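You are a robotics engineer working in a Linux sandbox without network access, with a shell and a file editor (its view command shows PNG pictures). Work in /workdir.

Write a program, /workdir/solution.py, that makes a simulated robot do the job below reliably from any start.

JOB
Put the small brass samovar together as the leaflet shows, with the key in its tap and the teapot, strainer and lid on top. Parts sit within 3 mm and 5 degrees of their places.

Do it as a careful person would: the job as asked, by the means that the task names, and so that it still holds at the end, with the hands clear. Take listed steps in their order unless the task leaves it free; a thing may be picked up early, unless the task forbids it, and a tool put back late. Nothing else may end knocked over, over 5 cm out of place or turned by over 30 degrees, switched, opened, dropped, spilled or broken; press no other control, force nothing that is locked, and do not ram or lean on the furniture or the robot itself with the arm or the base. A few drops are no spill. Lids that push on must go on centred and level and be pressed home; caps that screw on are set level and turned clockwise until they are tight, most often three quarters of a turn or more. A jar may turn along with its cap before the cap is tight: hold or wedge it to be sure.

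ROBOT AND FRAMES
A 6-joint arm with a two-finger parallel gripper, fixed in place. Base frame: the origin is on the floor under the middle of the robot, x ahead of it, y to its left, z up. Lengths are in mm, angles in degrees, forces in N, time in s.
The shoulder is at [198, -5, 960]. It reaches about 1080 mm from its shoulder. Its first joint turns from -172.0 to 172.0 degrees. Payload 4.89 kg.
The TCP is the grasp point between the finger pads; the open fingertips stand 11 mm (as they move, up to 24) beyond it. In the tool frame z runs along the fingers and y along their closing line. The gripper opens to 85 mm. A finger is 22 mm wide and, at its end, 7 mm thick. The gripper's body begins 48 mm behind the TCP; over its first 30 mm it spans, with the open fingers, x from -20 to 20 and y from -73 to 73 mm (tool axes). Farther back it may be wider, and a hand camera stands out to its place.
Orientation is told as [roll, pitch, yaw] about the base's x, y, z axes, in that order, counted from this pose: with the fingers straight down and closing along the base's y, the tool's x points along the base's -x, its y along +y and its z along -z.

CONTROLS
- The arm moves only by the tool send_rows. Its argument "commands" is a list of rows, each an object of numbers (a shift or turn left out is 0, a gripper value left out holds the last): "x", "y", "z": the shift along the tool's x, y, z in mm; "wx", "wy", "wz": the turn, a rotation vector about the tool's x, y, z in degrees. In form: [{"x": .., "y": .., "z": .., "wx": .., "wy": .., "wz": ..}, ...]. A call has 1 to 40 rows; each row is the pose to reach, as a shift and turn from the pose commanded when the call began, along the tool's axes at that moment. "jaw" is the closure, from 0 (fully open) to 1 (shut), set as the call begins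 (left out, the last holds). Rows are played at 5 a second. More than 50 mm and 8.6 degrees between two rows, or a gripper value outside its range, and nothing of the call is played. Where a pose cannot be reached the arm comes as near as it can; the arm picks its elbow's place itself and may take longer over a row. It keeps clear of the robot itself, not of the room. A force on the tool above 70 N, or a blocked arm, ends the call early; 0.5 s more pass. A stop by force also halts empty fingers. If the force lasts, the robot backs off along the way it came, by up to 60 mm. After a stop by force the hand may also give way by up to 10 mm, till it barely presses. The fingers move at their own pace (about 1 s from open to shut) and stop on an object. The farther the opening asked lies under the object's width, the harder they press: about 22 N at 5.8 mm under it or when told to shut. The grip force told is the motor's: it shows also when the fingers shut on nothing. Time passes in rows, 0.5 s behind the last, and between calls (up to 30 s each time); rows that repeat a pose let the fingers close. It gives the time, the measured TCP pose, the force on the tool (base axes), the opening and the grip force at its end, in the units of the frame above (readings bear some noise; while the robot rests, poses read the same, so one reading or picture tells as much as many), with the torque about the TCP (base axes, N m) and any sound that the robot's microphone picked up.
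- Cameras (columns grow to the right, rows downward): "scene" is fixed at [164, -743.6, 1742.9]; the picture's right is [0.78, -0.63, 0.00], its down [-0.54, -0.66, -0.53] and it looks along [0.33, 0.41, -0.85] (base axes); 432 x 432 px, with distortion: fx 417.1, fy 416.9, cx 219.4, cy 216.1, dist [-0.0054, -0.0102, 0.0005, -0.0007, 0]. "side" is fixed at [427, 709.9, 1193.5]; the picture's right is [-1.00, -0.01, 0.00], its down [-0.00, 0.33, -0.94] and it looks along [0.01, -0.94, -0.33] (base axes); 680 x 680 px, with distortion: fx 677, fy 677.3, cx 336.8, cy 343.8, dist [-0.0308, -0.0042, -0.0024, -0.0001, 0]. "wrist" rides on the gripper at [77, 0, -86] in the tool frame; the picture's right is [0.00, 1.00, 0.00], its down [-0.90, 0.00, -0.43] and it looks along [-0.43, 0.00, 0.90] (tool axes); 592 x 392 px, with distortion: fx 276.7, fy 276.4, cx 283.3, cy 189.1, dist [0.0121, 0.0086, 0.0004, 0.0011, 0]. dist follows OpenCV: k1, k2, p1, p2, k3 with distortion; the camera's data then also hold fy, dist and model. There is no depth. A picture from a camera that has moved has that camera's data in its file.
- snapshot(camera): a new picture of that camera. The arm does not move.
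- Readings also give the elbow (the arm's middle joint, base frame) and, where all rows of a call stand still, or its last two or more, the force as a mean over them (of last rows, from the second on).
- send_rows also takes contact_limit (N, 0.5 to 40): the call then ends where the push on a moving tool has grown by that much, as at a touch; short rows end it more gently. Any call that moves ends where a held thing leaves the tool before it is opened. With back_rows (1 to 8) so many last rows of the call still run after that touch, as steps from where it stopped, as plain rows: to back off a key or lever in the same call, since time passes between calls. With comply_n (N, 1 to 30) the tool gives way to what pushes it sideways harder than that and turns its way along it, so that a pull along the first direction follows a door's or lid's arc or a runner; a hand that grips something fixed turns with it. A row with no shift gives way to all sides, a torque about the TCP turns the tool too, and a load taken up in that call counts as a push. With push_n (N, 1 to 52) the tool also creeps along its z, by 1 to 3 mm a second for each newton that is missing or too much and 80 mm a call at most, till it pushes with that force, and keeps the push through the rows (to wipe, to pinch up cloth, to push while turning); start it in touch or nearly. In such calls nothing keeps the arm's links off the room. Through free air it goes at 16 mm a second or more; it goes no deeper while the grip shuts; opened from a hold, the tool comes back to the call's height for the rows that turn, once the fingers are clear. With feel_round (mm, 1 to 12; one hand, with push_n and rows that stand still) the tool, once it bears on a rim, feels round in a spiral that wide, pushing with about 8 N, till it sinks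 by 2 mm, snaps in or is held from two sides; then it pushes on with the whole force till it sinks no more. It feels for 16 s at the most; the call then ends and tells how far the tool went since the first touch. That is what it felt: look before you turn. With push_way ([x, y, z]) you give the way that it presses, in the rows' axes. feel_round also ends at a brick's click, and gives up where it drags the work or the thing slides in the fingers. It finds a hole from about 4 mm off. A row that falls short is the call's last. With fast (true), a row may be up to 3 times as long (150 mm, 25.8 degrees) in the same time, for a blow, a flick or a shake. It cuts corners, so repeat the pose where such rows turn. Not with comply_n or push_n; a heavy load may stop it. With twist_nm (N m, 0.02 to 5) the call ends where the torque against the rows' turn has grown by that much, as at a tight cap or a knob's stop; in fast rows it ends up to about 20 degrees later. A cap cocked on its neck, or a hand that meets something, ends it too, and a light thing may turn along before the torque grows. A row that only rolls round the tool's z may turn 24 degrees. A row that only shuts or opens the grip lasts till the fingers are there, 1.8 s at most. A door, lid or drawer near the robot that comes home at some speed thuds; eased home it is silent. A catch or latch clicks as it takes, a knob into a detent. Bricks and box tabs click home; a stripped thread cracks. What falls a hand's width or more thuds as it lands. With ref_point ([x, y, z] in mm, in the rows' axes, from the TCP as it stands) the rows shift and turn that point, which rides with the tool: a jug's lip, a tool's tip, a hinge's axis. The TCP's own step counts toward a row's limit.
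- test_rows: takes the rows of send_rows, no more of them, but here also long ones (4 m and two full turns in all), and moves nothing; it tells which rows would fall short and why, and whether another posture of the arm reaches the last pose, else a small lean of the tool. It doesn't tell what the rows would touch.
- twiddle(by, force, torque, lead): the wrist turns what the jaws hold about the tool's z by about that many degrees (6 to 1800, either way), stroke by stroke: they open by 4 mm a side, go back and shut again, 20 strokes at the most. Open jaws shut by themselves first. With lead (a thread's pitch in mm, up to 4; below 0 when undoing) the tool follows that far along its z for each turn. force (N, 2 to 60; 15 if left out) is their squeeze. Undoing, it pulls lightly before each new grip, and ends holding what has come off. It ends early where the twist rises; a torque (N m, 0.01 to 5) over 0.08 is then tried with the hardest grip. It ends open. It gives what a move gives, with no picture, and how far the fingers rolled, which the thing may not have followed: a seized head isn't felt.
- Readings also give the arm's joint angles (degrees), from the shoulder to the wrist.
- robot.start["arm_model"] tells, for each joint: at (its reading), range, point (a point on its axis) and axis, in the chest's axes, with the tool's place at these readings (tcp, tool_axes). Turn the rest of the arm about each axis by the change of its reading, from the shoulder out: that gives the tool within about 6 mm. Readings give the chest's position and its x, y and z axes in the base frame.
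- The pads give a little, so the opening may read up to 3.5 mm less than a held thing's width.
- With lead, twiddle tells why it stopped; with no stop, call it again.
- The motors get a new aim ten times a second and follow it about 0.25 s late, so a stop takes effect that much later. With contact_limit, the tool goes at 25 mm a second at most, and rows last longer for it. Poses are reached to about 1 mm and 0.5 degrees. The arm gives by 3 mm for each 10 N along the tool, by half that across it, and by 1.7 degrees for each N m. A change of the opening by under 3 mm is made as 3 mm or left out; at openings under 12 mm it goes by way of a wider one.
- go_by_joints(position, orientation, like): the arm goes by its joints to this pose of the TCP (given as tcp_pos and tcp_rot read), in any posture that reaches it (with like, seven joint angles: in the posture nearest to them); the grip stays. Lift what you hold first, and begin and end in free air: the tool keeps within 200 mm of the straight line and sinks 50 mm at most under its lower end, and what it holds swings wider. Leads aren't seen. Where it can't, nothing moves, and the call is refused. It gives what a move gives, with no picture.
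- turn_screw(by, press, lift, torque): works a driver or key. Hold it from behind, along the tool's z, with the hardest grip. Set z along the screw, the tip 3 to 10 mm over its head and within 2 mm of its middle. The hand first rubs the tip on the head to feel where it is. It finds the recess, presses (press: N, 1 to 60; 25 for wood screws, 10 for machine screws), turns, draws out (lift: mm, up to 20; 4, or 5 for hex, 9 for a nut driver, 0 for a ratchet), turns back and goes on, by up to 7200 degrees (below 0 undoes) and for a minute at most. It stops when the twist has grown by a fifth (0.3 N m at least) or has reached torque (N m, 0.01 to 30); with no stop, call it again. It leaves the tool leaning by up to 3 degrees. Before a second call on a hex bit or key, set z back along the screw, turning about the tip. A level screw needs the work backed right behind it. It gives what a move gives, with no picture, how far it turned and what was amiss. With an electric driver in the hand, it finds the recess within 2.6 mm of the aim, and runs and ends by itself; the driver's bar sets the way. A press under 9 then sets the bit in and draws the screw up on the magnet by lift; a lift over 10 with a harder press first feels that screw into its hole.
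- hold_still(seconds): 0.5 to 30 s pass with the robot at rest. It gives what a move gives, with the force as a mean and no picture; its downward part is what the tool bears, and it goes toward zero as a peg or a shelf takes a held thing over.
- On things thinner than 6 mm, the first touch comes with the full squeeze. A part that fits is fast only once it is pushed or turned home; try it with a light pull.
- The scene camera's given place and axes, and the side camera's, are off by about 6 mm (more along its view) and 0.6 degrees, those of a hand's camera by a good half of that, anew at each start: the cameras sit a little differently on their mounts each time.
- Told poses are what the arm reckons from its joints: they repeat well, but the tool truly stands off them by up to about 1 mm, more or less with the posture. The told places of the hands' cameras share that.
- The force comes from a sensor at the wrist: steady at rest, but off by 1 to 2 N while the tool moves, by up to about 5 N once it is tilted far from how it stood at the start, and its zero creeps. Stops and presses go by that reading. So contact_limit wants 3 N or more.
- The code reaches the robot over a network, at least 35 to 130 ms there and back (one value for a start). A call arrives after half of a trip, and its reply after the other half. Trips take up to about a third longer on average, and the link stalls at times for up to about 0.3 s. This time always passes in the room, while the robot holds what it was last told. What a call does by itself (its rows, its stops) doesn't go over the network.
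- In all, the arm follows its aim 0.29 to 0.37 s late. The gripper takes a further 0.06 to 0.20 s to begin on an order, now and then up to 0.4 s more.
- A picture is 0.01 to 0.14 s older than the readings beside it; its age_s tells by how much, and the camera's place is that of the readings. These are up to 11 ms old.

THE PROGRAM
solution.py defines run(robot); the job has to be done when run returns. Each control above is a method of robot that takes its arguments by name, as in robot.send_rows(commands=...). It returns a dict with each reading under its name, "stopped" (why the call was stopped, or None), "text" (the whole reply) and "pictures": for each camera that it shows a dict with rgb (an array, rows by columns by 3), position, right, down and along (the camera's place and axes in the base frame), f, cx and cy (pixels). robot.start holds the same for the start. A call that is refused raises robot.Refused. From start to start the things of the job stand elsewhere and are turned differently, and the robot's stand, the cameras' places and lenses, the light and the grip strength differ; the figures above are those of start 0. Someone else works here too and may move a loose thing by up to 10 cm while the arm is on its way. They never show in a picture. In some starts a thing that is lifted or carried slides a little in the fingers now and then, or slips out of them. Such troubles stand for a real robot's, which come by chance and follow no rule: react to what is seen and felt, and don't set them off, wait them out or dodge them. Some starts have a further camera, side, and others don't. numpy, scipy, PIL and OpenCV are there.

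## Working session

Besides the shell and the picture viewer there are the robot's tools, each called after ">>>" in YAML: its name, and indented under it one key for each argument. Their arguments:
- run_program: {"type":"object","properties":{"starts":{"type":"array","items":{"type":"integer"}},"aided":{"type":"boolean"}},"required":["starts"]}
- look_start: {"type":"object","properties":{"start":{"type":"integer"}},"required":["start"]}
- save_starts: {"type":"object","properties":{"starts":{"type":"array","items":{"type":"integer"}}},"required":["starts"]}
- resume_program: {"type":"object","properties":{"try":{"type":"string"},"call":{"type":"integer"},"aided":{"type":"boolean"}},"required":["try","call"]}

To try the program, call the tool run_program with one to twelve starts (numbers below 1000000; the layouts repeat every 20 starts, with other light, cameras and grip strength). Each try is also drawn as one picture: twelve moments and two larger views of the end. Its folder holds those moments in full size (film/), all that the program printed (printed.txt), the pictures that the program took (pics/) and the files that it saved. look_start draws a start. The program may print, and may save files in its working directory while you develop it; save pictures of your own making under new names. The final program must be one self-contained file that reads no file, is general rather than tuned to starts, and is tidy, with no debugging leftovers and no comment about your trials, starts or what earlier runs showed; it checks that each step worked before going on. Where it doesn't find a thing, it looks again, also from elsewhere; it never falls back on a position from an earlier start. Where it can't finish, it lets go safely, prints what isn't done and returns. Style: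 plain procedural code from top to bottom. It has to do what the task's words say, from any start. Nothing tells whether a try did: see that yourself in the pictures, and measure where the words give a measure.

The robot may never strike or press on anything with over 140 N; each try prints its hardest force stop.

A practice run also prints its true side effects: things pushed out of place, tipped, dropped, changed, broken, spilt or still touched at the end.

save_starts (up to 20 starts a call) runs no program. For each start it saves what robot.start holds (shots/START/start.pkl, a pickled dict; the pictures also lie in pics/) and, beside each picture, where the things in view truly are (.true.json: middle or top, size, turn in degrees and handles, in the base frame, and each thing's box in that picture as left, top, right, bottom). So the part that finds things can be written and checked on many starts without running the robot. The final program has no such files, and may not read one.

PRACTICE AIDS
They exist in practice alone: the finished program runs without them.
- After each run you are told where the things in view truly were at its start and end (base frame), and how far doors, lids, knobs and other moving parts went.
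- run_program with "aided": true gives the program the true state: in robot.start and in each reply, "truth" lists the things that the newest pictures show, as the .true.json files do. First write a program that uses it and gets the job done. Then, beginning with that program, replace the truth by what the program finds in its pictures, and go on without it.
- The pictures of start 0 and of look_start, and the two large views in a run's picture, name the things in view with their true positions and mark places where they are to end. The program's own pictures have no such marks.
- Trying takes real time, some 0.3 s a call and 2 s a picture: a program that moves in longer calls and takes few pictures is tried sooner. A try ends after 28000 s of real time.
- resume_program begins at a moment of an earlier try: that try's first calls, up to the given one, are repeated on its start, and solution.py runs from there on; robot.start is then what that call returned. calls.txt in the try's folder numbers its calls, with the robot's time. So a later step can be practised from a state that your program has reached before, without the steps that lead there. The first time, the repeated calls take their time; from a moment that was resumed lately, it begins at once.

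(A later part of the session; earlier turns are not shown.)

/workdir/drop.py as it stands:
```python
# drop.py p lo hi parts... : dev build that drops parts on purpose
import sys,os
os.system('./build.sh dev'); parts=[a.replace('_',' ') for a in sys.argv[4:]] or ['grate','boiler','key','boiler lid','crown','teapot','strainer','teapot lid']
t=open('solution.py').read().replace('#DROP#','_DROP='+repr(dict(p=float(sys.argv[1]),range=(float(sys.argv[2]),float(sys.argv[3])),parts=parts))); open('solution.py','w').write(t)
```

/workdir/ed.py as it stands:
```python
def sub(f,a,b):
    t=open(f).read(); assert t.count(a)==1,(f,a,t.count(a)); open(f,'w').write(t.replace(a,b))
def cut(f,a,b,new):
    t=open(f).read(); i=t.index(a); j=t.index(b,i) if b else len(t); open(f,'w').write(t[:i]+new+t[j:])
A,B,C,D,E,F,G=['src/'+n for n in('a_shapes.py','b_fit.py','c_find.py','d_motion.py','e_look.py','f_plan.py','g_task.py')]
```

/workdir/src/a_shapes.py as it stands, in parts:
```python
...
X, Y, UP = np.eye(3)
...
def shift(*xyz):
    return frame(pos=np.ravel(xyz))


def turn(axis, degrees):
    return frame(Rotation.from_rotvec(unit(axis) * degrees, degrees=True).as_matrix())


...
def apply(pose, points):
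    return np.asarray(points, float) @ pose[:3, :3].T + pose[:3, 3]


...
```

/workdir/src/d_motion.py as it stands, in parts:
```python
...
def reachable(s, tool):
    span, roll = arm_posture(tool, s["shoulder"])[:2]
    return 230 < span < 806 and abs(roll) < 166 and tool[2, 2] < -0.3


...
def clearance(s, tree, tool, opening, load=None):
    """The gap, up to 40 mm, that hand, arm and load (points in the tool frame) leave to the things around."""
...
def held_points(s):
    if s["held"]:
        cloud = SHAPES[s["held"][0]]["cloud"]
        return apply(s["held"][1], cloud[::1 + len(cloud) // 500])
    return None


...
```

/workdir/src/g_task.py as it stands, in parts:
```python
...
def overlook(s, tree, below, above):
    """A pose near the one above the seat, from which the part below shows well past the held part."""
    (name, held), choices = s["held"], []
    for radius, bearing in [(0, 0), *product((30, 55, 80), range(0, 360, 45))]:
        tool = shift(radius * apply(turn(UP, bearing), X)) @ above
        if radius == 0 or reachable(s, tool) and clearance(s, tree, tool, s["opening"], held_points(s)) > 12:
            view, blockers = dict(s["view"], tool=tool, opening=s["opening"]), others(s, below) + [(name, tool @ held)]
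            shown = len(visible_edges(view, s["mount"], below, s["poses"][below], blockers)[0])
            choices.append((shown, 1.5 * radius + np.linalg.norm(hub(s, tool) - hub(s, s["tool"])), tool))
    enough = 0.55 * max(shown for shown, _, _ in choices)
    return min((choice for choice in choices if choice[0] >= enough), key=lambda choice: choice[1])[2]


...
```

View /tmp/show.png

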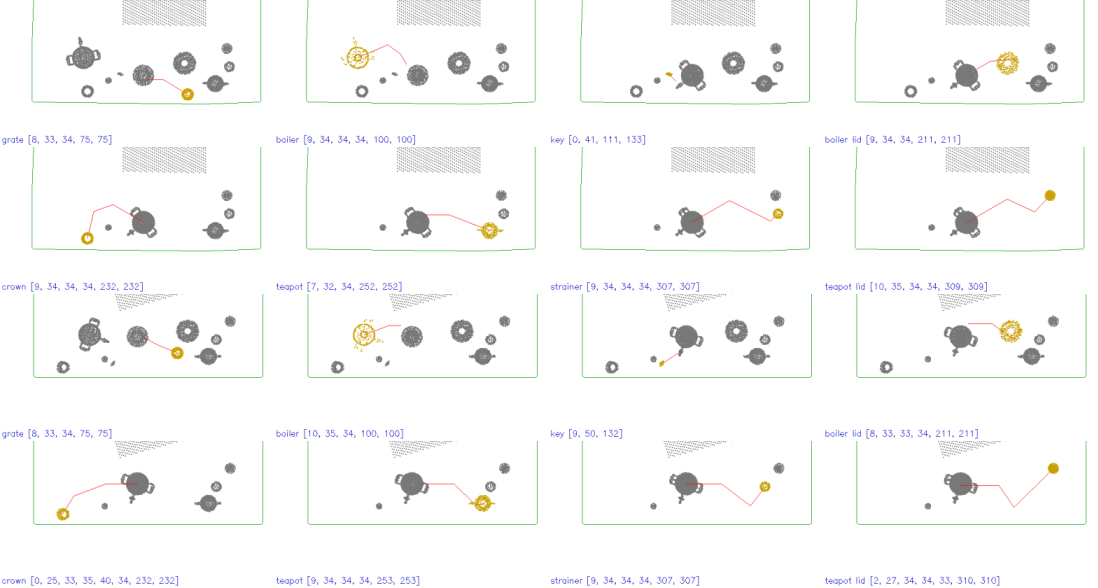

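```bash
cd /workdir && python3 - <<'EOF'
from ed import *
cut(G,'    (name, held), choices = s["held"], []','            view, blockers','''    (name, held), load, choices = s["held"], held_points(s), []
    needed = min(12, clearance(s, tree, above, s["opening"], load) - 1)
    for radius, bearing in [(0, 0), *product((30, 55, 80), range(0, 360, 45))]:
        *way, tool = [shift(share * radius * apply(turn(UP, bearing), X)) @ above for share in (0.35, 0.7, 1)]
        if radius == 0 or reachable(s, tool) and all(clearance(s, tree, pose, s["opening"], load) > needed
                                                     for pose in (tool, *way)):
''')
EOF
python3 drop.py 1 0.05 0.6
```

```text
1687 solution.py
```

>>> run_program:
  starts: [0,14,15,16]
  aided: true

```text
start 0: the program ran to its end; ended at 993 s after 345 calls; force stops 0; side effects: none; picture: runs/022_start0/film.png
truly, at the start (base frame, mm): samovar foot middle [617.0, -257.0, 763.0], turned 7.0 degrees; fire grate middle [408.0, -433.0, 763.0], turned 145.0 degrees; samovar boiler middle [444.0, 132.0, 819.0], turned -72.0 degrees; tap key middle [444.0, -68.0, 774.0], turned 157.0 degrees; boiler lid middle [550.0, -427.0, 768.0], turned -80.0 degrees; teapot crown middle [572.0, -100.0, 767.0], turned 168.0 degrees; small rose teapot middle [468.0, -654.0, 781.0], turned 97.0 degrees; tea strainer middle [556.0, -641.0, 767.0], turned -91.0 degrees; small rose teapot lid middle [646.0, -700.0, 761.0], turned -42.0 degrees
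truly, at the end (base frame, mm): samovar foot middle [617.0, -257.0, 763.0], turned 7.0 degrees; fire grate middle [617.0, -257.0, 793.0], turned -174.0 degrees; samovar boiler middle [593.0, -248.0, 872.0], turned -110.0 degrees; tap key middle [725.0, 116.0, 747.0], turned 90.0 degrees; boiler lid middle [550.0, -427.0, 768.0], turned -80.0 degrees; teapot crown middle [572.0, -100.0, 767.0], turned 168.0 degrees; small rose teapot middle [468.0, -654.0, 781.0], turned 97.0 degrees; tea strainer middle [556.0, -641.0, 767.0], turned -91.0 degrees; small rose teapot lid middle [646.0, -700.0, 761.0], turned -42.0 degrees; blue felt board middle [534.0, 16.0, 755.0], turned -98.0 degrees; samovar leaflet middle [841.0, -264.0, 873.0], turned -98.0 degrees; brass weight of 500 g middle [650.0, 500.0, 779.0], turned 90.0 degrees
Trying again: the grate slipped from its hold.
Trying again: the boiler slipped from its hold.
Trying again: the key slipped from its hold.
Trying again: there is no place to set the key down.
Trying again: there is no place to set the key down.
Trying again: there is no place to set the key down.
Trying again: there is no place to set the key down.
Trying again: there is no place to set the key down.
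Stopped: the key could not be put on. Not put on: key, boiler lid, crown, teapot, strainer, teapot lid.

start 14: the program ran to its end; ended at 1076 s after 490 calls; force stops 0; side effects: none; picture: runs/022_start14/film.png
truly, at the start (base frame, mm): samovar foot middle [577.0, -175.0, 763.0], turned 83.0 degrees; fire grate middle [539.0, -318.0, 766.0], turned -128.0 degrees; samovar boiler middle [642.0, 66.0, 819.0], turned -177.0 degrees; tap key middle [593.0, 274.0, 774.0], turned 46.0 degrees; boiler lid middle [655.0, -338.0, 768.0], turned -85.0 degrees; teapot crown middle [453.0, 282.0, 763.0], turned 120.0 degrees; small rose teapot middle [500.0, -469.0, 781.0], turned 92.0 degrees; tea strainer middle [623.0, -466.0, 767.0], turned 27.0 degrees; small rose teapot lid middle [706.0, -474.0, 765.0], turned -85.0 degrees; grey felt board middle [601.0, -403.0, 744.0], turned -85.0 degrees
truly, at the end (base frame, mm): samovar foot middle [577.0, -175.0, 763.0], turned 83.0 degrees; fire grate middle [577.0, -175.0, 793.0], turned -89.0 degrees; samovar boiler middle [553.0, -166.0, 872.0], turned -110.0 degrees; tap key middle [503.0, -148.0, 852.0], turned 70.0 degrees; boiler lid middle [578.0, -175.0, 919.0], turned 70.0 degrees; teapot crown middle [577.0, -175.0, 945.0], turned 45.0 degrees; small rose teapot middle [578.0, -172.0, 986.0], turned -110.0 degrees; tea strainer middle [579.0, -174.0, 1002.0], turned 115.0 degrees; small rose teapot lid middle [578.0, -174.0, 1029.0], turned -71.0 degrees
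Trying again: the grate slipped from its hold.
Trying again: the boiler slipped from its hold.
Trying again: the key slipped from its hold.
Trying again: the boiler lid slipped from its hold.
Trying again: the crown slipped from its hold.
Trying again: the teapot slipped from its hold.
Trying again: the strainer slipped from its hold.
Trying again: the teapot lid slipped from its hold.
The samovar is put together.

start 15: the program ran to its end; ended at 1150 s after 431 calls; force stops 0; side effects: none; picture: runs/022_start15/film.png
truly, at the start (base frame, mm): samovar foot middle [495.0, -193.0, 763.0], turned -165.0 degrees; fire grate middle [380.0, -337.0, 766.0], turned 142.0 degrees; samovar boiler middle [530.0, 34.0, 819.0], turned 114.0 degrees; tap key middle [372.0, 215.0, 765.0], turned 177.0 degrees; boiler lid middle [537.0, -393.0, 768.0], turned 177.0 degrees; teapot crown middle [363.0, 136.0, 767.0], turned 150.0 degrees; small rose teapot middle [505.0, -563.0, 781.0], turned -87.0 degrees; tea strainer middle [604.0, -606.0, 763.0], turned -11.0 degrees; small rose teapot lid middle [590.0, -540.0, 765.0], turned -93.0 degrees; grey felt board middle [496.0, -455.0, 744.0], turned -93.0 degrees
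truly, at the end (base frame, mm): samovar foot middle [495.0, -193.0, 763.0], turned -165.0 degrees; fire grate middle [495.0, -193.0, 793.0], turned -156.0 degrees; samovar boiler middle [470.0, -184.0, 872.0], turned -109.0 degrees; tap key middle [716.0, 139.0, 747.0], turned 90.0 degrees; boiler lid middle [537.0, -393.0, 768.0], turned 177.0 degrees; teapot crown middle [363.0, 136.0, 767.0], turned 150.0 degrees; small rose teapot middle [505.0, -563.0, 781.0], turned -87.0 degrees; tea strainer middle [604.0, -606.0, 763.0], turned -11.0 degrees; small rose teapot lid middle [590.0, -540.0, 765.0], turned -93.0 degrees; blue felt board middle [471.0, 75.0, 755.0], turned -90.0 degrees; samovar leaflet middle [831.0, -236.0, 873.0], turned -100.0 degrees
Trying again: the grate slipped from its hold.
Trying again: the boiler does not go into its seat.
Trying again: the key slipped from its hold.
Trying again: there is no place to set the key down.
Trying again: there is no place to set the key down.
Trying again: there is no place to set the key down.
Trying again: there is no place to set the key down.
Trying again: there is no place to set the key down.
Trying again: there is no place to set the key down.
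Trying again: there is no place to set the key down.
Stopped: the key could not be put on. Not put on: key, boiler lid, crown, teapot, strainer, teapot lid.

start 16: the program ran to its end; ended at 936 s after 341 calls; force stops 0; side effects: none; picture: runs/022_start16/film.png
truly, at the start (base frame, mm): samovar foot middle [734.0, -137.0, 763.0], turned -160.0 degrees; fire grate middle [498.0, -307.0, 766.0], turned 33.0 degrees; samovar boiler middle [722.0, 72.0, 819.0], turned 138.0 degrees; tap key middle [552.0, 304.0, 765.0], turned -166.0 degrees; boiler lid middle [676.0, -330.0, 768.0], turned -90.0 degrees; teapot crown middle [494.0, 169.0, 763.0], turned 175.0 degrees; small rose teapot middle [546.0, -433.0, 781.0], turned -90.0 degrees; tea strainer middle [645.0, -508.0, 767.0], turned -78.0 degrees; small rose teapot lid middle [730.0, -441.0, 765.0], turned -167.0 degrees
truly, at the end (base frame, mm): samovar foot middle [734.0, -137.0, 763.0], turned -160.0 degrees; fire grate middle [735.0, -137.0, 793.0], turned 113.0 degrees; samovar boiler middle [709.0, -132.0, 872.0], turned -99.0 degrees; tap key middle [842.0, 192.0, 747.0], turned -79.0 degrees; boiler lid middle [676.0, -330.0, 768.0], turned -90.0 degrees; teapot crown middle [494.0, 169.0, 763.0], turned 175.0 degrees; small rose teapot middle [546.0, -433.0, 781.0], turned -90.0 degrees; tea strainer middle [645.0, -508.0, 767.0], turned -78.0 degrees; small rose teapot lid middle [730.0, -441.0, 765.0], turned -167.0 degrees; blue felt board middle [650.0, 168.0, 755.0], turned -90.0 degrees; samovar leaflet middle [985.0, -92.0, 873.0], turned -89.0 degrees
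Trying again: the grate slipped from its hold.
Trying again: the boiler slipped from its hold.
Trying again: the key slipped from its hold.
Trying again: there is no place to set the key down.
Trying again: there is no place to set the key down.
Trying again: the fingers did not get hold of the key.
Trying again: there is no place to set the key down.
Trying again: the key slipped from its hold.
Stopped: the key could not be put on. Not put on: key, boiler lid, crown, teapot, strainer, teapot lid.
```

```bash
cd /workdir; ls runs | tail -8; python3 sumry.py 022 0 15 16 | grep -v "^   grate\|remeasure ok grate" | cut -c1-150 | awk '/^==/{n=0} {n++; if(n<26) print}'; python3 sumry.py 022 14 | grep -v "forget\|PRINT\|seat \[" | cut -c1-140
```

```text
018_start18
018_start19
018_start22
018_start36
022_start0
022_start14
022_start15
022_start16
== runs/022_start0 Stopped: the key could not be put on. Not put on: key, boiler lid, crown, teapot, strainer, teapot lid.
   boiler | [91 p30 202s] FORCED boiler h 34 r 296
   boiler | [94 p30 207s] forget_held tool [552. 7. 929.]
   boiler | [94 p30 207s] PRINT Trying again: the boiler slipped from its hold.
   boiler | [127 p40 296s] locate boiler [0.65 0.65] seat [0.3 0.6 0.2 0. ] err[ 0.6 -1.4 -0.2] tilt 0.2/0 dyaw -0.2
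   key | [131 p42 304s] plan_move lean 5 pick 5 direct True cost 94 w 30 depth 6.0 open 44
   key | [141 p44 326s] FORCED key h 72 r 210
   key | [144 p44 331s] forget_held tool [ 484. -136. 874.]
   key | [144 p44 331s] PRINT Trying again: the key slipped from its hold.
   key | [152 p48 372s] plan_move lean 100 pick 0 direct False cost 129 w 30 depth 3.5 open 44
   key | [162 p50 400s] PRINT Trying again: there is no place to set the key down.
   key | [173 p54 450s] locate key [0.71 0.65] err[-0.8 -0.5 -0.2] tilt 99.7/100 dyaw -0.2
   key | [173 p54 450s] plan_move lean 100 pick 0 direct False cost 126 w 30 depth 4.0 open 44
   key | [181 p56 476s] PRINT Trying again: there is no place to set the key down.
   key | [192 p60 526s] locate key [0.7 0.64] err[-0.1 -1.2 -0.2] tilt 99.2/100 dyaw -0.1
   key | [192 p60 526s] plan_move lean 100 pick 1 direct False cost 127 w 30 depth 3.5 open 44
   key | [208 p63 569s] put_down tool [715. 29. 797.]
   key | [216 p67 612s] locate key [0.68 0.67] err[-0.5 -0.2 0.1] tilt 99.8/100 dyaw -0.1
   key | [216 p67 612s] plan_move lean 100 pick 0 direct False cost 146 w 30 depth 3.5 open 44
   key | [233 p70 647s] put_down tool [739. 116. 797.]
   key | [241 p74 678s] locate key [0.66 0.68] err[-0.8 -0.6 -0.3] tilt 99.8/100 dyaw 0.1
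   key | [241 p74 678s] plan_move lean 100 pick 1 direct False cost 146 w 30 depth 3.5 open 44
   key | [259 p77 713s] put_down tool [732. 116. 797.]
   key | [267 p81 755s] locate key [0.69 0.69] err[-0. -0.8 0.1] tilt 100.1/100 dyaw -0.2
   key | [267 p81 755s] plan_move lean 100 pick 0 direct False cost 141 w 30 depth 4.0 open 44
== runs/022_start15 Stopped: the key could not be put on. Not put on: key, boiler lid, crown, teapot, strainer, teapot lid.
   boiler | [94 p30 206s] FORCED boiler h 34 r 160
   boiler | [97 p31 210s] check_in_hand w 36.0 [0.34] change [0. 0. 0. 0. 0. 0.] err[-2.9 -8.2 22.4] tilt 0.2/4 dyaw 16.6
   boiler | [99 p32 217s] check_in_hand w 36.0 [0.33] change [0. 0. 0. 0. 0. 0.] err[ 1.6 -5. 16.4] tilt 0.4/3 dyaw 17.0
   boiler | [106 p32 230s] lower short 13.6 force [-2.2 0.2 -3.8]
   boiler | [108 p33 232s] check_in_hand w 36.0 [0.41] change [0. 0. 0. 0. 0. 0.] err[-1.2 -5.7 13.6] tilt 0.9/2 dyaw 18.1
   boiler | [110 p34 237s] check_in_hand w 36.0 [0.39] change [0. 0. 0. 0. 0. 0.] err[-2.1 -5.6 13.5] tilt 0.5/1 dyaw 18.1
   boiler | [112 p35 242s] check_in_hand w 36.0 [0.42] change [0. 0. 0. 0. 0. 0.] err[-2.2 -4.9 13.2] tilt 0.2/1 dyaw 18.1
   boiler | [115 p35 249s] lower short 13.5 force [0.5 0.4 1.9]
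   boiler | [117 p36 251s] check_in_hand w 36.0 [0.38] change [0. 0. 0. 0. 0. 0.] err[-1.9 -4.8 13. ] tilt 0.1/1 dyaw 18.1
   boiler | [119 p37 256s] check_in_hand w 36.0 [0.4] change [0. 0. 0. 0. 0. 0.] err[-1.4 -5.4 12.9] tilt 0.4/1 dyaw 18.0
   boiler | [121 p38 261s] check_in_hand w 36.0 [0.39] change [0. 0. 0. 0. 0. 0.] err[-1.4 -5.3 13.4] tilt 0.2/1 dyaw 18.0
   boiler | [126 p38 271s] lower short 13.4 force [-0.1 0.6 2. ]
   boiler | [128 p39 273s] check_in_hand w 36.0 [0.4] change [0. 0. 0. 0. 0. 0.] err[-0.8 -4.5 13. ] tilt 0.5/1 dyaw 18.5
   boiler | [130 p40 278s] check_in_hand w 36.0 [0.39] change [0. 0. 0. 0. 0. 0.] err[-1.8 -5. 13. ] tilt 0.3/1 dyaw 17.9
   boiler | [132 p41 283s] check_in_hand w 36.0 [0.4] change [0. 0. 0. 0. 0. 0.] err[-2. -5.5 13.1] tilt 0.3/1 dyaw 18.0
   boiler | [139 p41 295s] lower short 13.5 force [0.5 0.4 1.7]
   boiler | [141 p42 297s] check_in_hand w 36.0 [0.4] change [0. 0. 0. 0. 0. 0.] err[-1.9 -5.2 13. ] tilt 0.4/1 dyaw 17.8
   boiler | [143 p43 302s] check_in_hand w 36.0 [0.39] change [0. 0. 0. 0. 0. 0.] err[-1.7 -6. 13.2] tilt 0.2/2 dyaw 17.9
   boiler | [145 p44 308s] check_in_hand w 36.0 [0.41] change [0. 0. 0. 0. 0. 0.] err[-2. -5.9 12.6] tilt 0.1/2 dyaw 17.9
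   boiler | [150 p44 317s] lower short 13.1 force [1. 0.4 1.7]
   boiler | [152 p45 319s] check_in_hand w 36.0 [0.39] change [0. 0. 0. 0. 0. 0.] err[-1.4 -5.3 12.9] tilt 0.2/2 dyaw 18.4
   boiler | [154 p46 324s] check_in_hand w 36.0 [0.4] change [0. 0. 0. 0. 0. 0.] err[-2.2 -5.4 12.9] tilt 0.0/1 dyaw 17.9
   boiler | [156 p47 330s] check_in_hand w 36.0 [0.4] change [0. 0. 0. 0. 0. 0.] err[-1.6 -5.5 13. ] tilt 0.0/1 dyaw 17.8
   boiler | [161 p47 339s] lower short 13.4 force [-0.3 0.1 2.1]
== runs/022_start16 Stopped: the key could not be put on. Not put on: key, boiler lid, crown, teapot, strainer, teapot lid.
   boiler | [92 p30 211s] FORCED boiler h 61 r 145
   boiler | [95 p30 215s] forget_held tool [720. -5. 942.]
   boiler | [95 p30 215s] PRINT Trying again: the boiler slipped from its hold.
   boiler | [129 p40 298s] locate boiler [0.65 0.66] seat [0.3 0.4 0.3 0. ] err[ 2.6 -0.6 -0.3] tilt 0.3/0 dyaw -0.0
   key | [133 p42 307s] locate key [0.38 0.35] err[ 0.1 -0.9 -0. ] tilt 1.1/0 dyaw 8.0
   key | [142 p44 324s] check_in_hand w 30.0 [0.54] change [ 0.1 -0.1 0.8 -0. -0.5 4.1] err[ 1.4 -0.7 -0.6] tilt 1.4/2 dyaw 3.9
   key | [143 p44 329s] FORCED key h 34 r 270
   key | [146 p44 333s] forget_held tool [637. 53. 813.]
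   key | [146 p44 333s] PRINT Trying again: the key slipped from its hold.
   key | [154 p48 364s] plan_move lean 100 pick 1 direct False cost 115 w 30 depth 4.0 open 44
   key | [163 p50 383s] PRINT Trying again: there is no place to set the key down.
   key | [164 p50 385s] STOP stopped in row 4: the held thing left the tool; [0.8, -0.4, 0.2]
   key | [174 p54 425s] locate key [0.75 0.7 ] err[ 0.2 0. -0.3] tilt 99.7/100 dyaw 0.5
   key | [174 p54 425s] plan_move lean 100 pick 0 direct False cost 120 w 30 depth 3.5 open 44
   key | [191 p57 465s] put_down tool [837. 196. 797.]
   key | [199 p61 497s] locate key [0.7 0.71] err[ 0.7 0.2 -0.2] tilt 100.0/100 dyaw -0.1
   key | [199 p61 497s] plan_move lean 100 pick 0 direct False cost 146 w 30 depth 3.5 open 44
   key | [216 p64 531s] put_down tool [835. 197. 796.]
   key | [224 p68 570s] locate key [0.72 0.7 ] err[ 0.6 -0.2 -0.7] tilt 99.6/100 dyaw -0.2
   key | [224 p68 570s] plan_move lean 100 pick 0 direct False cost 146 w 30 depth 3.5 open 44
   key | [241 p71 604s] put_down tool [836. 196. 797.]
   key | [249 p75 644s] locate key [0.67 0.68] err[ 0.5 -0.1 -0.6] tilt 99.8/100 dyaw -0.2
   key | [249 p75 644s] plan_move lean 100 pick 0 direct False cost 141 w 30 depth 4.0 open 44
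   key | [258 p77 666s] PRINT Trying again: there is no place to set the key down.
== runs/022_start14 The samovar is put together.
   grate | [42 p16 109s] FORCED grate h 34 r 128
   boiler | [93 p30 207s] FORCED boiler h 34 r 161
   boiler | [115 p37 264s] check_in_hand w 35.7 [0.54] change [-0. -0.1 0.2 0.1 -0. 0.2] err[ 2.7 -0.7 0.5] tilt 0.3/0 dyaw -0.3
   boiler | [130 p40 288s] remeasure ok grate [nan nan] n [0, 0]
   key | [144 p44 316s] FORCED key h 47 r 393
   boiler lid | [195 p58 420s] FORCED boiler lid h 119 r 181
   boiler lid | [196 p58 421s] STOP None [-0.1, 0.6, -0.3]
   crown | [251 p74 540s] FORCED crown h 34 r 241
   key | [258 p76 552s] remeasure ok boiler [0.61 0.3 ] n [344, 104]
   teapot | [305 p90 651s] FORCED teapot h 33 r 193
   teapot | [308 p91 655s] check_in_hand w 73.5 [0.29] change [0. 0. 0. 0. 0. 0.] err[13.8 9.6 28.2] tilt 0.8/1 dyaw 11.9
   teapot | [308 p91 655s] remeasure ok crown [nan] n [0]
   teapot | [309 p91 658s] STOP stopped in row 3: the held thing left the tool; [0.5, 1.0, 1.0]
   teapot | [346 p103 761s] remeasure ok crown [nan nan] n [0, 0]
   strainer | [368 p111 806s] FORCED strainer h 34 r 231
   strainer | [379 p115 838s] plan_move lean 15 pick 66 direct False cost 49 w 49 depth 12.0 open 63
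   strainer | [396 p118 883s] put_down tool [ 621. -552. 820.]
   strainer | [400 p120 889s] locate strainer [0.79 0.84] err[ 0.6 -0.7 0.8] tilt 0.4/0 dyaw -0.0
   teapot lid | [450 p134 985s] FORCED teapot lid h 156 r 182
   teapot lid | [451 p134 986s] STOP None [-0.6, 0.6, -0.3]
```

```bash
cd /workdir && ls && wc -l src/*.py && cat src/a_shapes.py
```

```text
__pycache__
ba.py
ba_pieces.pkl
ba_state.pkl
build.sh
collect.py
collect2.py
dev.py
drop.py
ed.py
exp1.py
explore1.py
explore2.py
explore3.py
explore4.py
explore5.py
fake.py
fallen.pkl
lib0.py
mkset.py
pics
prep.pkl
prep.py
resume.py
runs
shots
show.py
solution.py
spy.py
src
src_v1
src_v2
start0
sumry.py
t1.py
t10.py
t11.py
t12.py
t13.py
t14.py
t15.py
t16.py
t17.py
t18.py
t19.py
t2.py
t20.py
t3.py
t4.py
t5.py
t6.py
t7.py
t8.py
t9.py
v
vis.py
  274 src/a_shapes.py
  151 src/b_fit.py
  256 src/c_find.py
  285 src/d_motion.py
  203 src/e_look.py
  178 src/f_plan.py
  236 src/g_task.py
 1583 total
"""Assembles the small brass samovar as its leaflet shows.

Every part is modelled as a few turned (lathe) pieces. The hand camera finds the
parts by matching the models' outlines to its pictures, on the table, in the hand
and on the growing samovar. Lengths are in mm and poses are 4 x 4 matrices.
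"""
from itertools import product

import cv2
import numpy as np
from scipy.sparse.csgraph import dijkstra
from scipy.spatial import cKDTree
from scipy.spatial.transform import Rotation

X, Y, UP = np.eye(3)
BOARD = 9.0  # thickness of the felt boards


# ---------------------------------------------------------------- geometry

def unit(v):
    v = np.asarray(v, float)
    return v / np.maximum(np.linalg.norm(v, axis=-1, keepdims=True), 1e-9)


def frame(rot=np.eye(3), pos=(0, 0, 0)):
    pose = np.eye(4)
    pose[:3, :3], pose[:3, 3] = rot, pos
    return pose


def shift(*xyz):
    return frame(pos=np.ravel(xyz))


def turn(axis, degrees):
    return frame(Rotation.from_rotvec(unit(axis) * degrees, degrees=True).as_matrix())


def inverse(pose):
    return frame(pose[:3, :3].T, -pose[:3, :3].T @ pose[:3, 3])


def apply(pose, points):
    return np.asarray(points, float) @ pose[:3, :3].T + pose[:3, 3]


def angle(a, b):
    return np.degrees(np.arccos(np.clip(unit(a) @ unit(b), -1, 1)))


def wrap(degrees, period=360):
    return (degrees + period / 2) % period - period / 2


def heading(v):
    return np.degrees(np.arctan2(v[1], v[0]))


def swing(a, b):
    """The shortest rotation that takes direction a to direction b."""
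    axis = np.cross(a, b)
    return turn(axis if np.linalg.norm(axis) > 1e-9 else np.cross(a, [1, 0.1, 0]), angle(a, b))


# ---------------------------------------------------------------- shapes

def lathe(colour, profile, origin=(0, 0, 0), axis=UP):
    """A turned piece. The profile runs anticlockwise; (r, z, 1) marks a crease that shows."""
    return [(colour, profile, shift(origin) @ swing(UP, axis))]


def pipe(colour, *joints):
    """A bent rod through joints (x, y, z, radius)."""
    pieces = []
    for a, b in zip(np.array(joints[:-1], float), np.array(joints[1:], float)):
        length = np.linalg.norm(b[:3] - a[:3])
        pieces += lathe(colour, [(0, 0), (a[3], 0, -1), (b[3], length, -1), (0, length)], a[:3], b[:3] - a[:3])
    return pieces


PIECES = {
    "foot": lathe("brass", [
        (0, 0), (51.5, 0), (52.2, 5.8, 1), (47, 8.5), (44, 9), (29, 20), (24.5, 27), (25, 31), (30.3, 31),
        (31.2, 36, 1), (22.2, 36), (22.2, 41.5), (19.6, 46, 1), (0, 46)]),
    "grate": lathe("brass", [
        (22.8, 0, 1), (28.5, 0), (28.5, 3), (27, 6), (27, 20), (28.4, 22), (28.4, 26, 1), (22.2, 26), (22.2, 29.5),
        (19.6, 34), (17.8, 34, 1), (17.8, 30), (0, 30), (0, 28), (17.8, 28), (17.8, 22, 1), (22.8, 21)]),
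    "boiler": lathe("brass", [
        (0, 0), (28.5, 0), (28.5, 5), (27, 8), (38.8, 17), (47.9, 28), (54, 39), (53.7, 43), (53.7, 91), (54.7, 94),
        (54.9, 104.8, 1), (51.1, 104.8, 1), (51, 40), (17.2, 40), (17.2, 140), (15.1, 140, 1), (15.1, 10), (0, 10)])
    + lathe("brass", [(0, 17), (6, 18), (7.5, 25), (8.5, 39), (9.1, 41.2, 1), (5.1, 41.2, 1), (5, 25), (0, 25)],
            (0, -80, 0))
    + pipe("brass", (0, -50, 31, 5), (0, -73, 31, 5))
    + pipe("brass", (0, -87, 31, 4), (0, -95, 31, 4), (0, -99.5, 26, 4), (0, -102, 9, 4))
    + [piece for s in (-1, 1) for piece in
       lathe("wood", [(0, -18), (4.7, -18), (6.8, -10), (6.8, 10), (4.7, 18), (0, 18)], (79 * s, 0, 97), Y)
       + pipe("brass", (49 * s, 22, 77, 2.5), (68 * s, 22, 80, 2.5), (79 * s, 22, 97, 2.5))
       + pipe("brass", (49 * s, -22, 77, 2.5), (68 * s, -22, 80, 2.5), (79 * s, -22, 97, 2.5))],
    "key": lathe("brass", [
        (0, 0), (2.9, 0), (4.2, 3), (4, 17), (7.35, 17), (7.35, 20.1, 1), (4, 22.6), (3.5, 27), (0, 27)])
    + [piece for centre in ((-7.1, 0, 32.2), (7.1, 0, 32.2), (0, 0, 42.3)) for piece in
       lathe("brass", [(4.45, -2.1, 1), (7, -2.1, 1), (7, 2.1, 1), (4.45, 2.1, 1)], centre, Y)],
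    "boiler lid": lathe("brass", [
        (47.7, 0), (50, 0), (51, 6), (55.7, 6.3), (56.3, 9.5, 1), (42.7, 16), (24.5, 21.5), (24.3, 27, 1),
        (18.6, 27, 1), (18.6, 20, -1), (47, 6)])
    + [piece for s in (-1, 1) for piece in
       lathe("wood", [(0, 20), (4.2, 20), (7.2, 26.5), (6.4, 33), (4.6, 38), (0, 38)], (42 * s, 0, 0))],
    "crown": lathe("brass", [
        (19.1, 0), (23.5, 0), (23.5, 3), (22.2, 6), (22, 17), (27.4, 25), (29.3, 33.5), (30.2, 36, 1), (27.1, 36, 1),
        (25.4, 27), (19.3, 25.6)]),
    "teapot": lathe("pale", [
        (0, 0), (24.3, 0), (24.5, 9), (33.4, 15), (38.8, 23.6), (40.7, 32), (39.1, 41.4), (32.5, 51.4), (24, 56),
        (24.3, 64, 1), (21.2, 64, 1), (20.4, 55), (35, 35), (22, 12), (0, 12)])
    + pipe("pale", (-37, 0, 27, 7), (-50, 0, 33, 6), (-57, 0, 48, 4.5), (-69, 0, 63, 3.5))
    + pipe("pale", (30, 0, 51, 3.7), (47, 0, 57, 3.7), (57, 0, 52.5, 3.7), (60, 0, 43, 3.7), (55, 0, 33, 3.7),
           (38, 0, 25, 3.7)),
    "strainer": lathe("pale", [
        (0, 0), (16.7, 0), (19.6, 3.5), (19.8, 34), (24.2, 34), (24.7, 36, 1), (18.4, 36, 1), (18, 3), (0, 2)]),
    "teapot lid": lathe("pale", [
        (0, 8), (12.6, 8), (12.6, 0, 1), (15, 0), (16, 7), (24.7, 7), (25.2, 8.8), (17.4, 14.5), (6, 17), (0, 17)])
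    + lathe("brass", [(0, 17), (4, 17), (6.9, 20.7), (7.1, 29), (3.8, 32), (0, 32)]),
    "holder": lathe("pine", [(0, 0), (13, 0), (13, 22, 1), (4.7, 22, 1), (4.7, 4), (0, 4)]),
}


def build_shape(pieces):
    """Samples a part's circles, its flanks and its skin, and fills a 1 mm grid with its body."""
    circles, flanks, skin, colours = [], [], [], []
    for colour, profile, place in pieces:
        corner = np.array([v[:2] for v in profile], float)
        side = np.roll(corner, -1, 0) - corner
        normal = unit(side[:, ::-1] * [1, -1])
        rot = place[:3, :3]

        def around(r, spacing):
            phi = np.linspace(0, 2 * np.pi, max(6, int(2 * np.pi * r / spacing)), endpoint=False)
            return np.c_[np.cos(phi), np.sin(phi), 0 * phi] @ rot.T

        for k, (r, z) in enumerate(corner):
            mark = profile[k][2] if len(profile[k]) > 2 else 0
            convex = normal[k - 1] @ side[k] < 0
            if r > 0 and mark >= 0 and convex:
                out = around(r, np.clip(r / 12, 1.2, 4))
                circles.append(np.c_[apply(place, z * UP) + r * out, np.cross(rot[:, 2], out),
                                     normal[k - 1, 0] * out + normal[k - 1, 1] * rot[:, 2],
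                                     normal[k, 0] * out + normal[k, 1] * rot[:, 2], np.full(len(out), mark)])
            count = max(1, round(np.linalg.norm(side[k]) / 3))
            for r, z in corner[k] + np.outer((np.arange(count) + 0.5) / count, side[k]):
                if r > 0:
                    flanks.append(np.r_[apply(place, z * UP), rot[:, 2], r, normal[k]])
                    out = around(r, 3.5)
                    skin.append(np.c_[apply(place, z * UP) + r * out, normal[k, 0] * out + normal[k, 1] * rot[:, 2]])
                    colours += [colour] * len(out)
    circles, skin = np.vstack(circles), np.vstack(skin)
    cloud = np.vstack([circles[:, :3], skin[:, :3]])
    low = np.floor(cloud.min(0)) - 3
    body = np.zeros((np.ceil(cloud.max(0)) + 4 - low).astype(int), bool)
    for _, profile, place in pieces:
        corner = np.array([v[:2] for v in profile], float)
        z0, (radius, z1) = corner[:, 1].min() - 1, corner.max(0) + 1
        section = np.zeros((int(4 * (z1 - z0)) + 1, int(4 * radius) + 1), np.uint8)
        cv2.fillPoly(section, [np.int32(np.round(4 * (corner - [0, z0])))], 1)
        box = apply(place, [(x, y, z) for x in (-radius, radius) for y in (-radius, radius) for z in (z0, z1)]) - low
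        span = [slice(max(0, int(a)), min(n, int(b) + 1)) for a, b, n in zip(box.min(0), box.max(0), body.shape)]
        local = apply(inverse(place), np.moveaxis(np.mgrid[tuple(span)], 0, -1) + low)
        row = np.clip(np.round(4 * (local[..., 2] - z0)), 0, section.shape[0] - 1).astype(int)
        col = np.clip(np.round(4 * np.hypot(local[..., 0], local[..., 1])), 0, section.shape[1] - 1).astype(int)
        body[tuple(span)] |= section[row, col] > 0
    sparse = cloud[np.unique(np.floor(cloud / 4), axis=0, return_index=True)[1]]
    return dict(circles=circles, flanks=np.array(flanks), skin=skin, colours=np.array(colours), cloud=sparse,
                spacing=4, body=body, low=low, height=cloud[:, 2].max(), radius=np.hypot(*cloud[:, :2].T).max())


def build_leaflet(half=210, foot=96, ridge=39, height=265):
    """The leaflet stands like a tent; only its front is matched."""
    slope, normal = np.array([0, foot + ridge, height]), unit([0, -height, foot + ridge])
    corners = np.array([(-half, -foot, 0), (half, -foot, 0), (half, ridge, height), (-half, ridge, height)], float)
    edges = [np.r_[point, unit(b - a), normal, np.cross(unit(b - a), normal), 1]
             for a, b in zip(corners, np.roll(corners, -1, 0)) for point in np.linspace(a, b, 40)[1:-1]]
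    front = np.array([(x, -foot, 0) + f * slope for x in np.linspace(-half, half, 43) for f in np.linspace(0, 1, 31)])
    back = front + np.outer(1 - front[:, 2] / height, (0, 2 * foot, 0))
    return dict(circles=np.array(edges), flanks=np.zeros((0, 9)), skin=np.c_[front, np.tile(normal, (len(front), 1))],
                colours=np.full(len(front), "pale"), cloud=np.vstack([front, back]), spacing=10,
                body=np.zeros((2, 2, 2), bool), low=np.zeros(3), height=height, radius=half)


SHAPES = {name: build_shape(pieces) for name, pieces in PIECES.items()} | {"leaflet": build_leaflet()}
PERIOD = {"boiler": 360, "key": 180, "boiler lid": 180, "teapot": 360}  # of the parts that are not round
BODY_RADIUS = {"boiler": 57, "teapot": 42}  # beyond it lie the limbs that tell front from back


def outline(shape, eye):
    """Points, tangents and outward directions of the edges that face an eye (part's frame)."""
    c = shape["circles"]
    sight = unit(eye - c[:, :3])
    before, after = (sight * c[:, 6:9]).sum(1), (sight * c[:, 9:12]).sum(1)
    c = c[(before * after < 0) | ((c[:, 12] > 0) & (before > 0))]
    points, tangents, outward = [c[:, :3]], [c[:, 3:6]], [unit(c[:, 6:9] + c[:, 9:12])]
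    f = shape["flanks"][np.abs(shape["flanks"][:, 7]) > 0.1]
    centre, axis, r, n_r, n_z = f[:, :3], f[:, 3:6], f[:, 6:7], f[:, 7:8], f[:, 8:9]
    along = ((eye - centre) * axis).sum(1, keepdims=True)
    across = eye - centre - along * axis
    cos = (r - n_z / n_r * along) / np.maximum(np.linalg.norm(across, axis=1, keepdims=True), 1e-6)
    keep = (np.abs(cos) < 0.95).ravel() & (n_r.ravel() > 0)
    for side in (-1, 1):
        out = cos * unit(across) + side * np.sqrt(np.maximum(0, 1 - cos ** 2)) * np.cross(axis, unit(across))
        points.append((centre + r * out)[keep])
        tangents.append((n_r * axis - n_z * out)[keep])
        outward.append((n_r * out + n_z * axis)[keep])
    return np.vstack(points), np.vstack(tangents), np.vstack(outward)


def hidden_by_part(shape, points, eye):
    """Which sight lines from points to an eye pass through a part (all in the part's frame)."""
    size = np.array(shape["body"].shape)
    start, way = points - shape["low"], unit(eye - points) + 1e-9
    ends = np.stack([-start / way, (size - 1 - start) / way])
    near, far = np.maximum(ends.min(0).max(1), 1.5), ends.max(0).min(1)
    hidden, crossing = np.zeros(len(points), bool), far > near
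    if crossing.any():
        steps = np.minimum(near[crossing, None] + np.arange(0, (far - near).max(), 1.2), far[crossing, None])
        cell = (start[crossing, None] + steps[..., None] * way[crossing, None] + 0.5).astype(np.int32)
        hidden[crossing] = shape["body"][cell[..., 0], cell[..., 1], cell[..., 2]].any(1)
    return hidden


# ---------------------------------------------------------------- the robot's own shape

TOLD_MOUNT = shift(76.8, 0, -86.2) @ turn(UP, 90) @ turn(X, -25.5)


def tip_reach(opening):
    """How far the fingertips stand beyond the TCP."""
    return np.sqrt(57.5 ** 2 - (opening / 2 - 5.7) ** 2) - 33


def hand_boxes(opening):
    """Fingers, links, palm and camera as boxes (low corner, high corner) in the tool frame."""
    h, tip = opening / 2, tip_reach(opening)
    finger = np.array([[(-11, h, tip - 38), (11, h + 7.5, tip)],
                       [(-7.5, h + 7, tip - 38), (7.5, h + 14.5, tip - 6)],
                       [(-14, h, tip - 46), (14, h + 22, tip - 35)],
                       [(-18, h, tip - 58), (18, h + 33, tip - 42)],
                       [(-20, min(h, 6), -95), (20, max(h + 33, 63), tip - 55)]])
    other = np.sort(finger * [1, -1, 1], axis=1)
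    return np.concatenate([finger, other, [[(-38, -43, -150), (38, 43, -70)], [(30, -30, -150), (102, 30, -70)]]])


def hidden_by_hand(opening, points, eye):
    """Which sight lines from points to the hand's camera pass the fingers (tool frame)."""
    boxes = hand_boxes(opening)[:-1] + np.array([-1.0, 1.0])[:, None] * [0.8, 0.2, 0.8]
    ends = (boxes[None] - points[:, None, None]) / (eye - points + 1e-9)[:, None, None]
    return (np.maximum(ends.min(2).max(2), 0) < np.minimum(ends.max(2).min(2), 1)).any(1)


def arm_posture(tool, shoulder):
    """Shoulder-to-wrist span, wrist roll and its zero direction, and the links as (from, to, radius)."""
    way = tool[:3, 2]
    knuckle = tool[:3, 3] - 242 * way
    flat = knuckle - shoulder
    pan = np.arctan2(flat[1], flat[0]) - np.arcsin(min(1, 134 / max(np.hypot(*flat[:2]), 1)))
    ahead, left = np.array([np.cos(pan), np.sin(pan), 0]), np.array([-np.sin(pan), np.cos(pan), 0])
    zero = unit(np.cross(left, way))
    wrist = knuckle + 100 * zero
    x, z = (wrist - shoulder) @ ahead, wrist[2] - shoulder[2]
    span = np.hypot(x, z)
    rise = np.arctan2(z, x) + np.arccos(np.clip((span ** 2 + 425 ** 2 - 392 ** 2) / (2 * 425 * span), -1, 1))
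    elbow = shoulder + 425 * (np.cos(rise) * ahead + np.sin(rise) * UP)
    roll = np.degrees(np.arctan2(np.cross(zero, tool[:3, 0]) @ way, zero @ tool[:3, 0]))
    links = [(knuckle + 95 * way, knuckle - 25 * way, 48), (knuckle, wrist + 25 * zero, 48),
             (wrist, wrist - 150 * left, 48), (wrist - 127 * left, elbow + 7 * left, 48),
             (elbow - 10 * left, elbow + 165 * left, 66), (elbow + 138 * left, shoulder + 138 * left, 62)]
    return span, roll, zero, links
```

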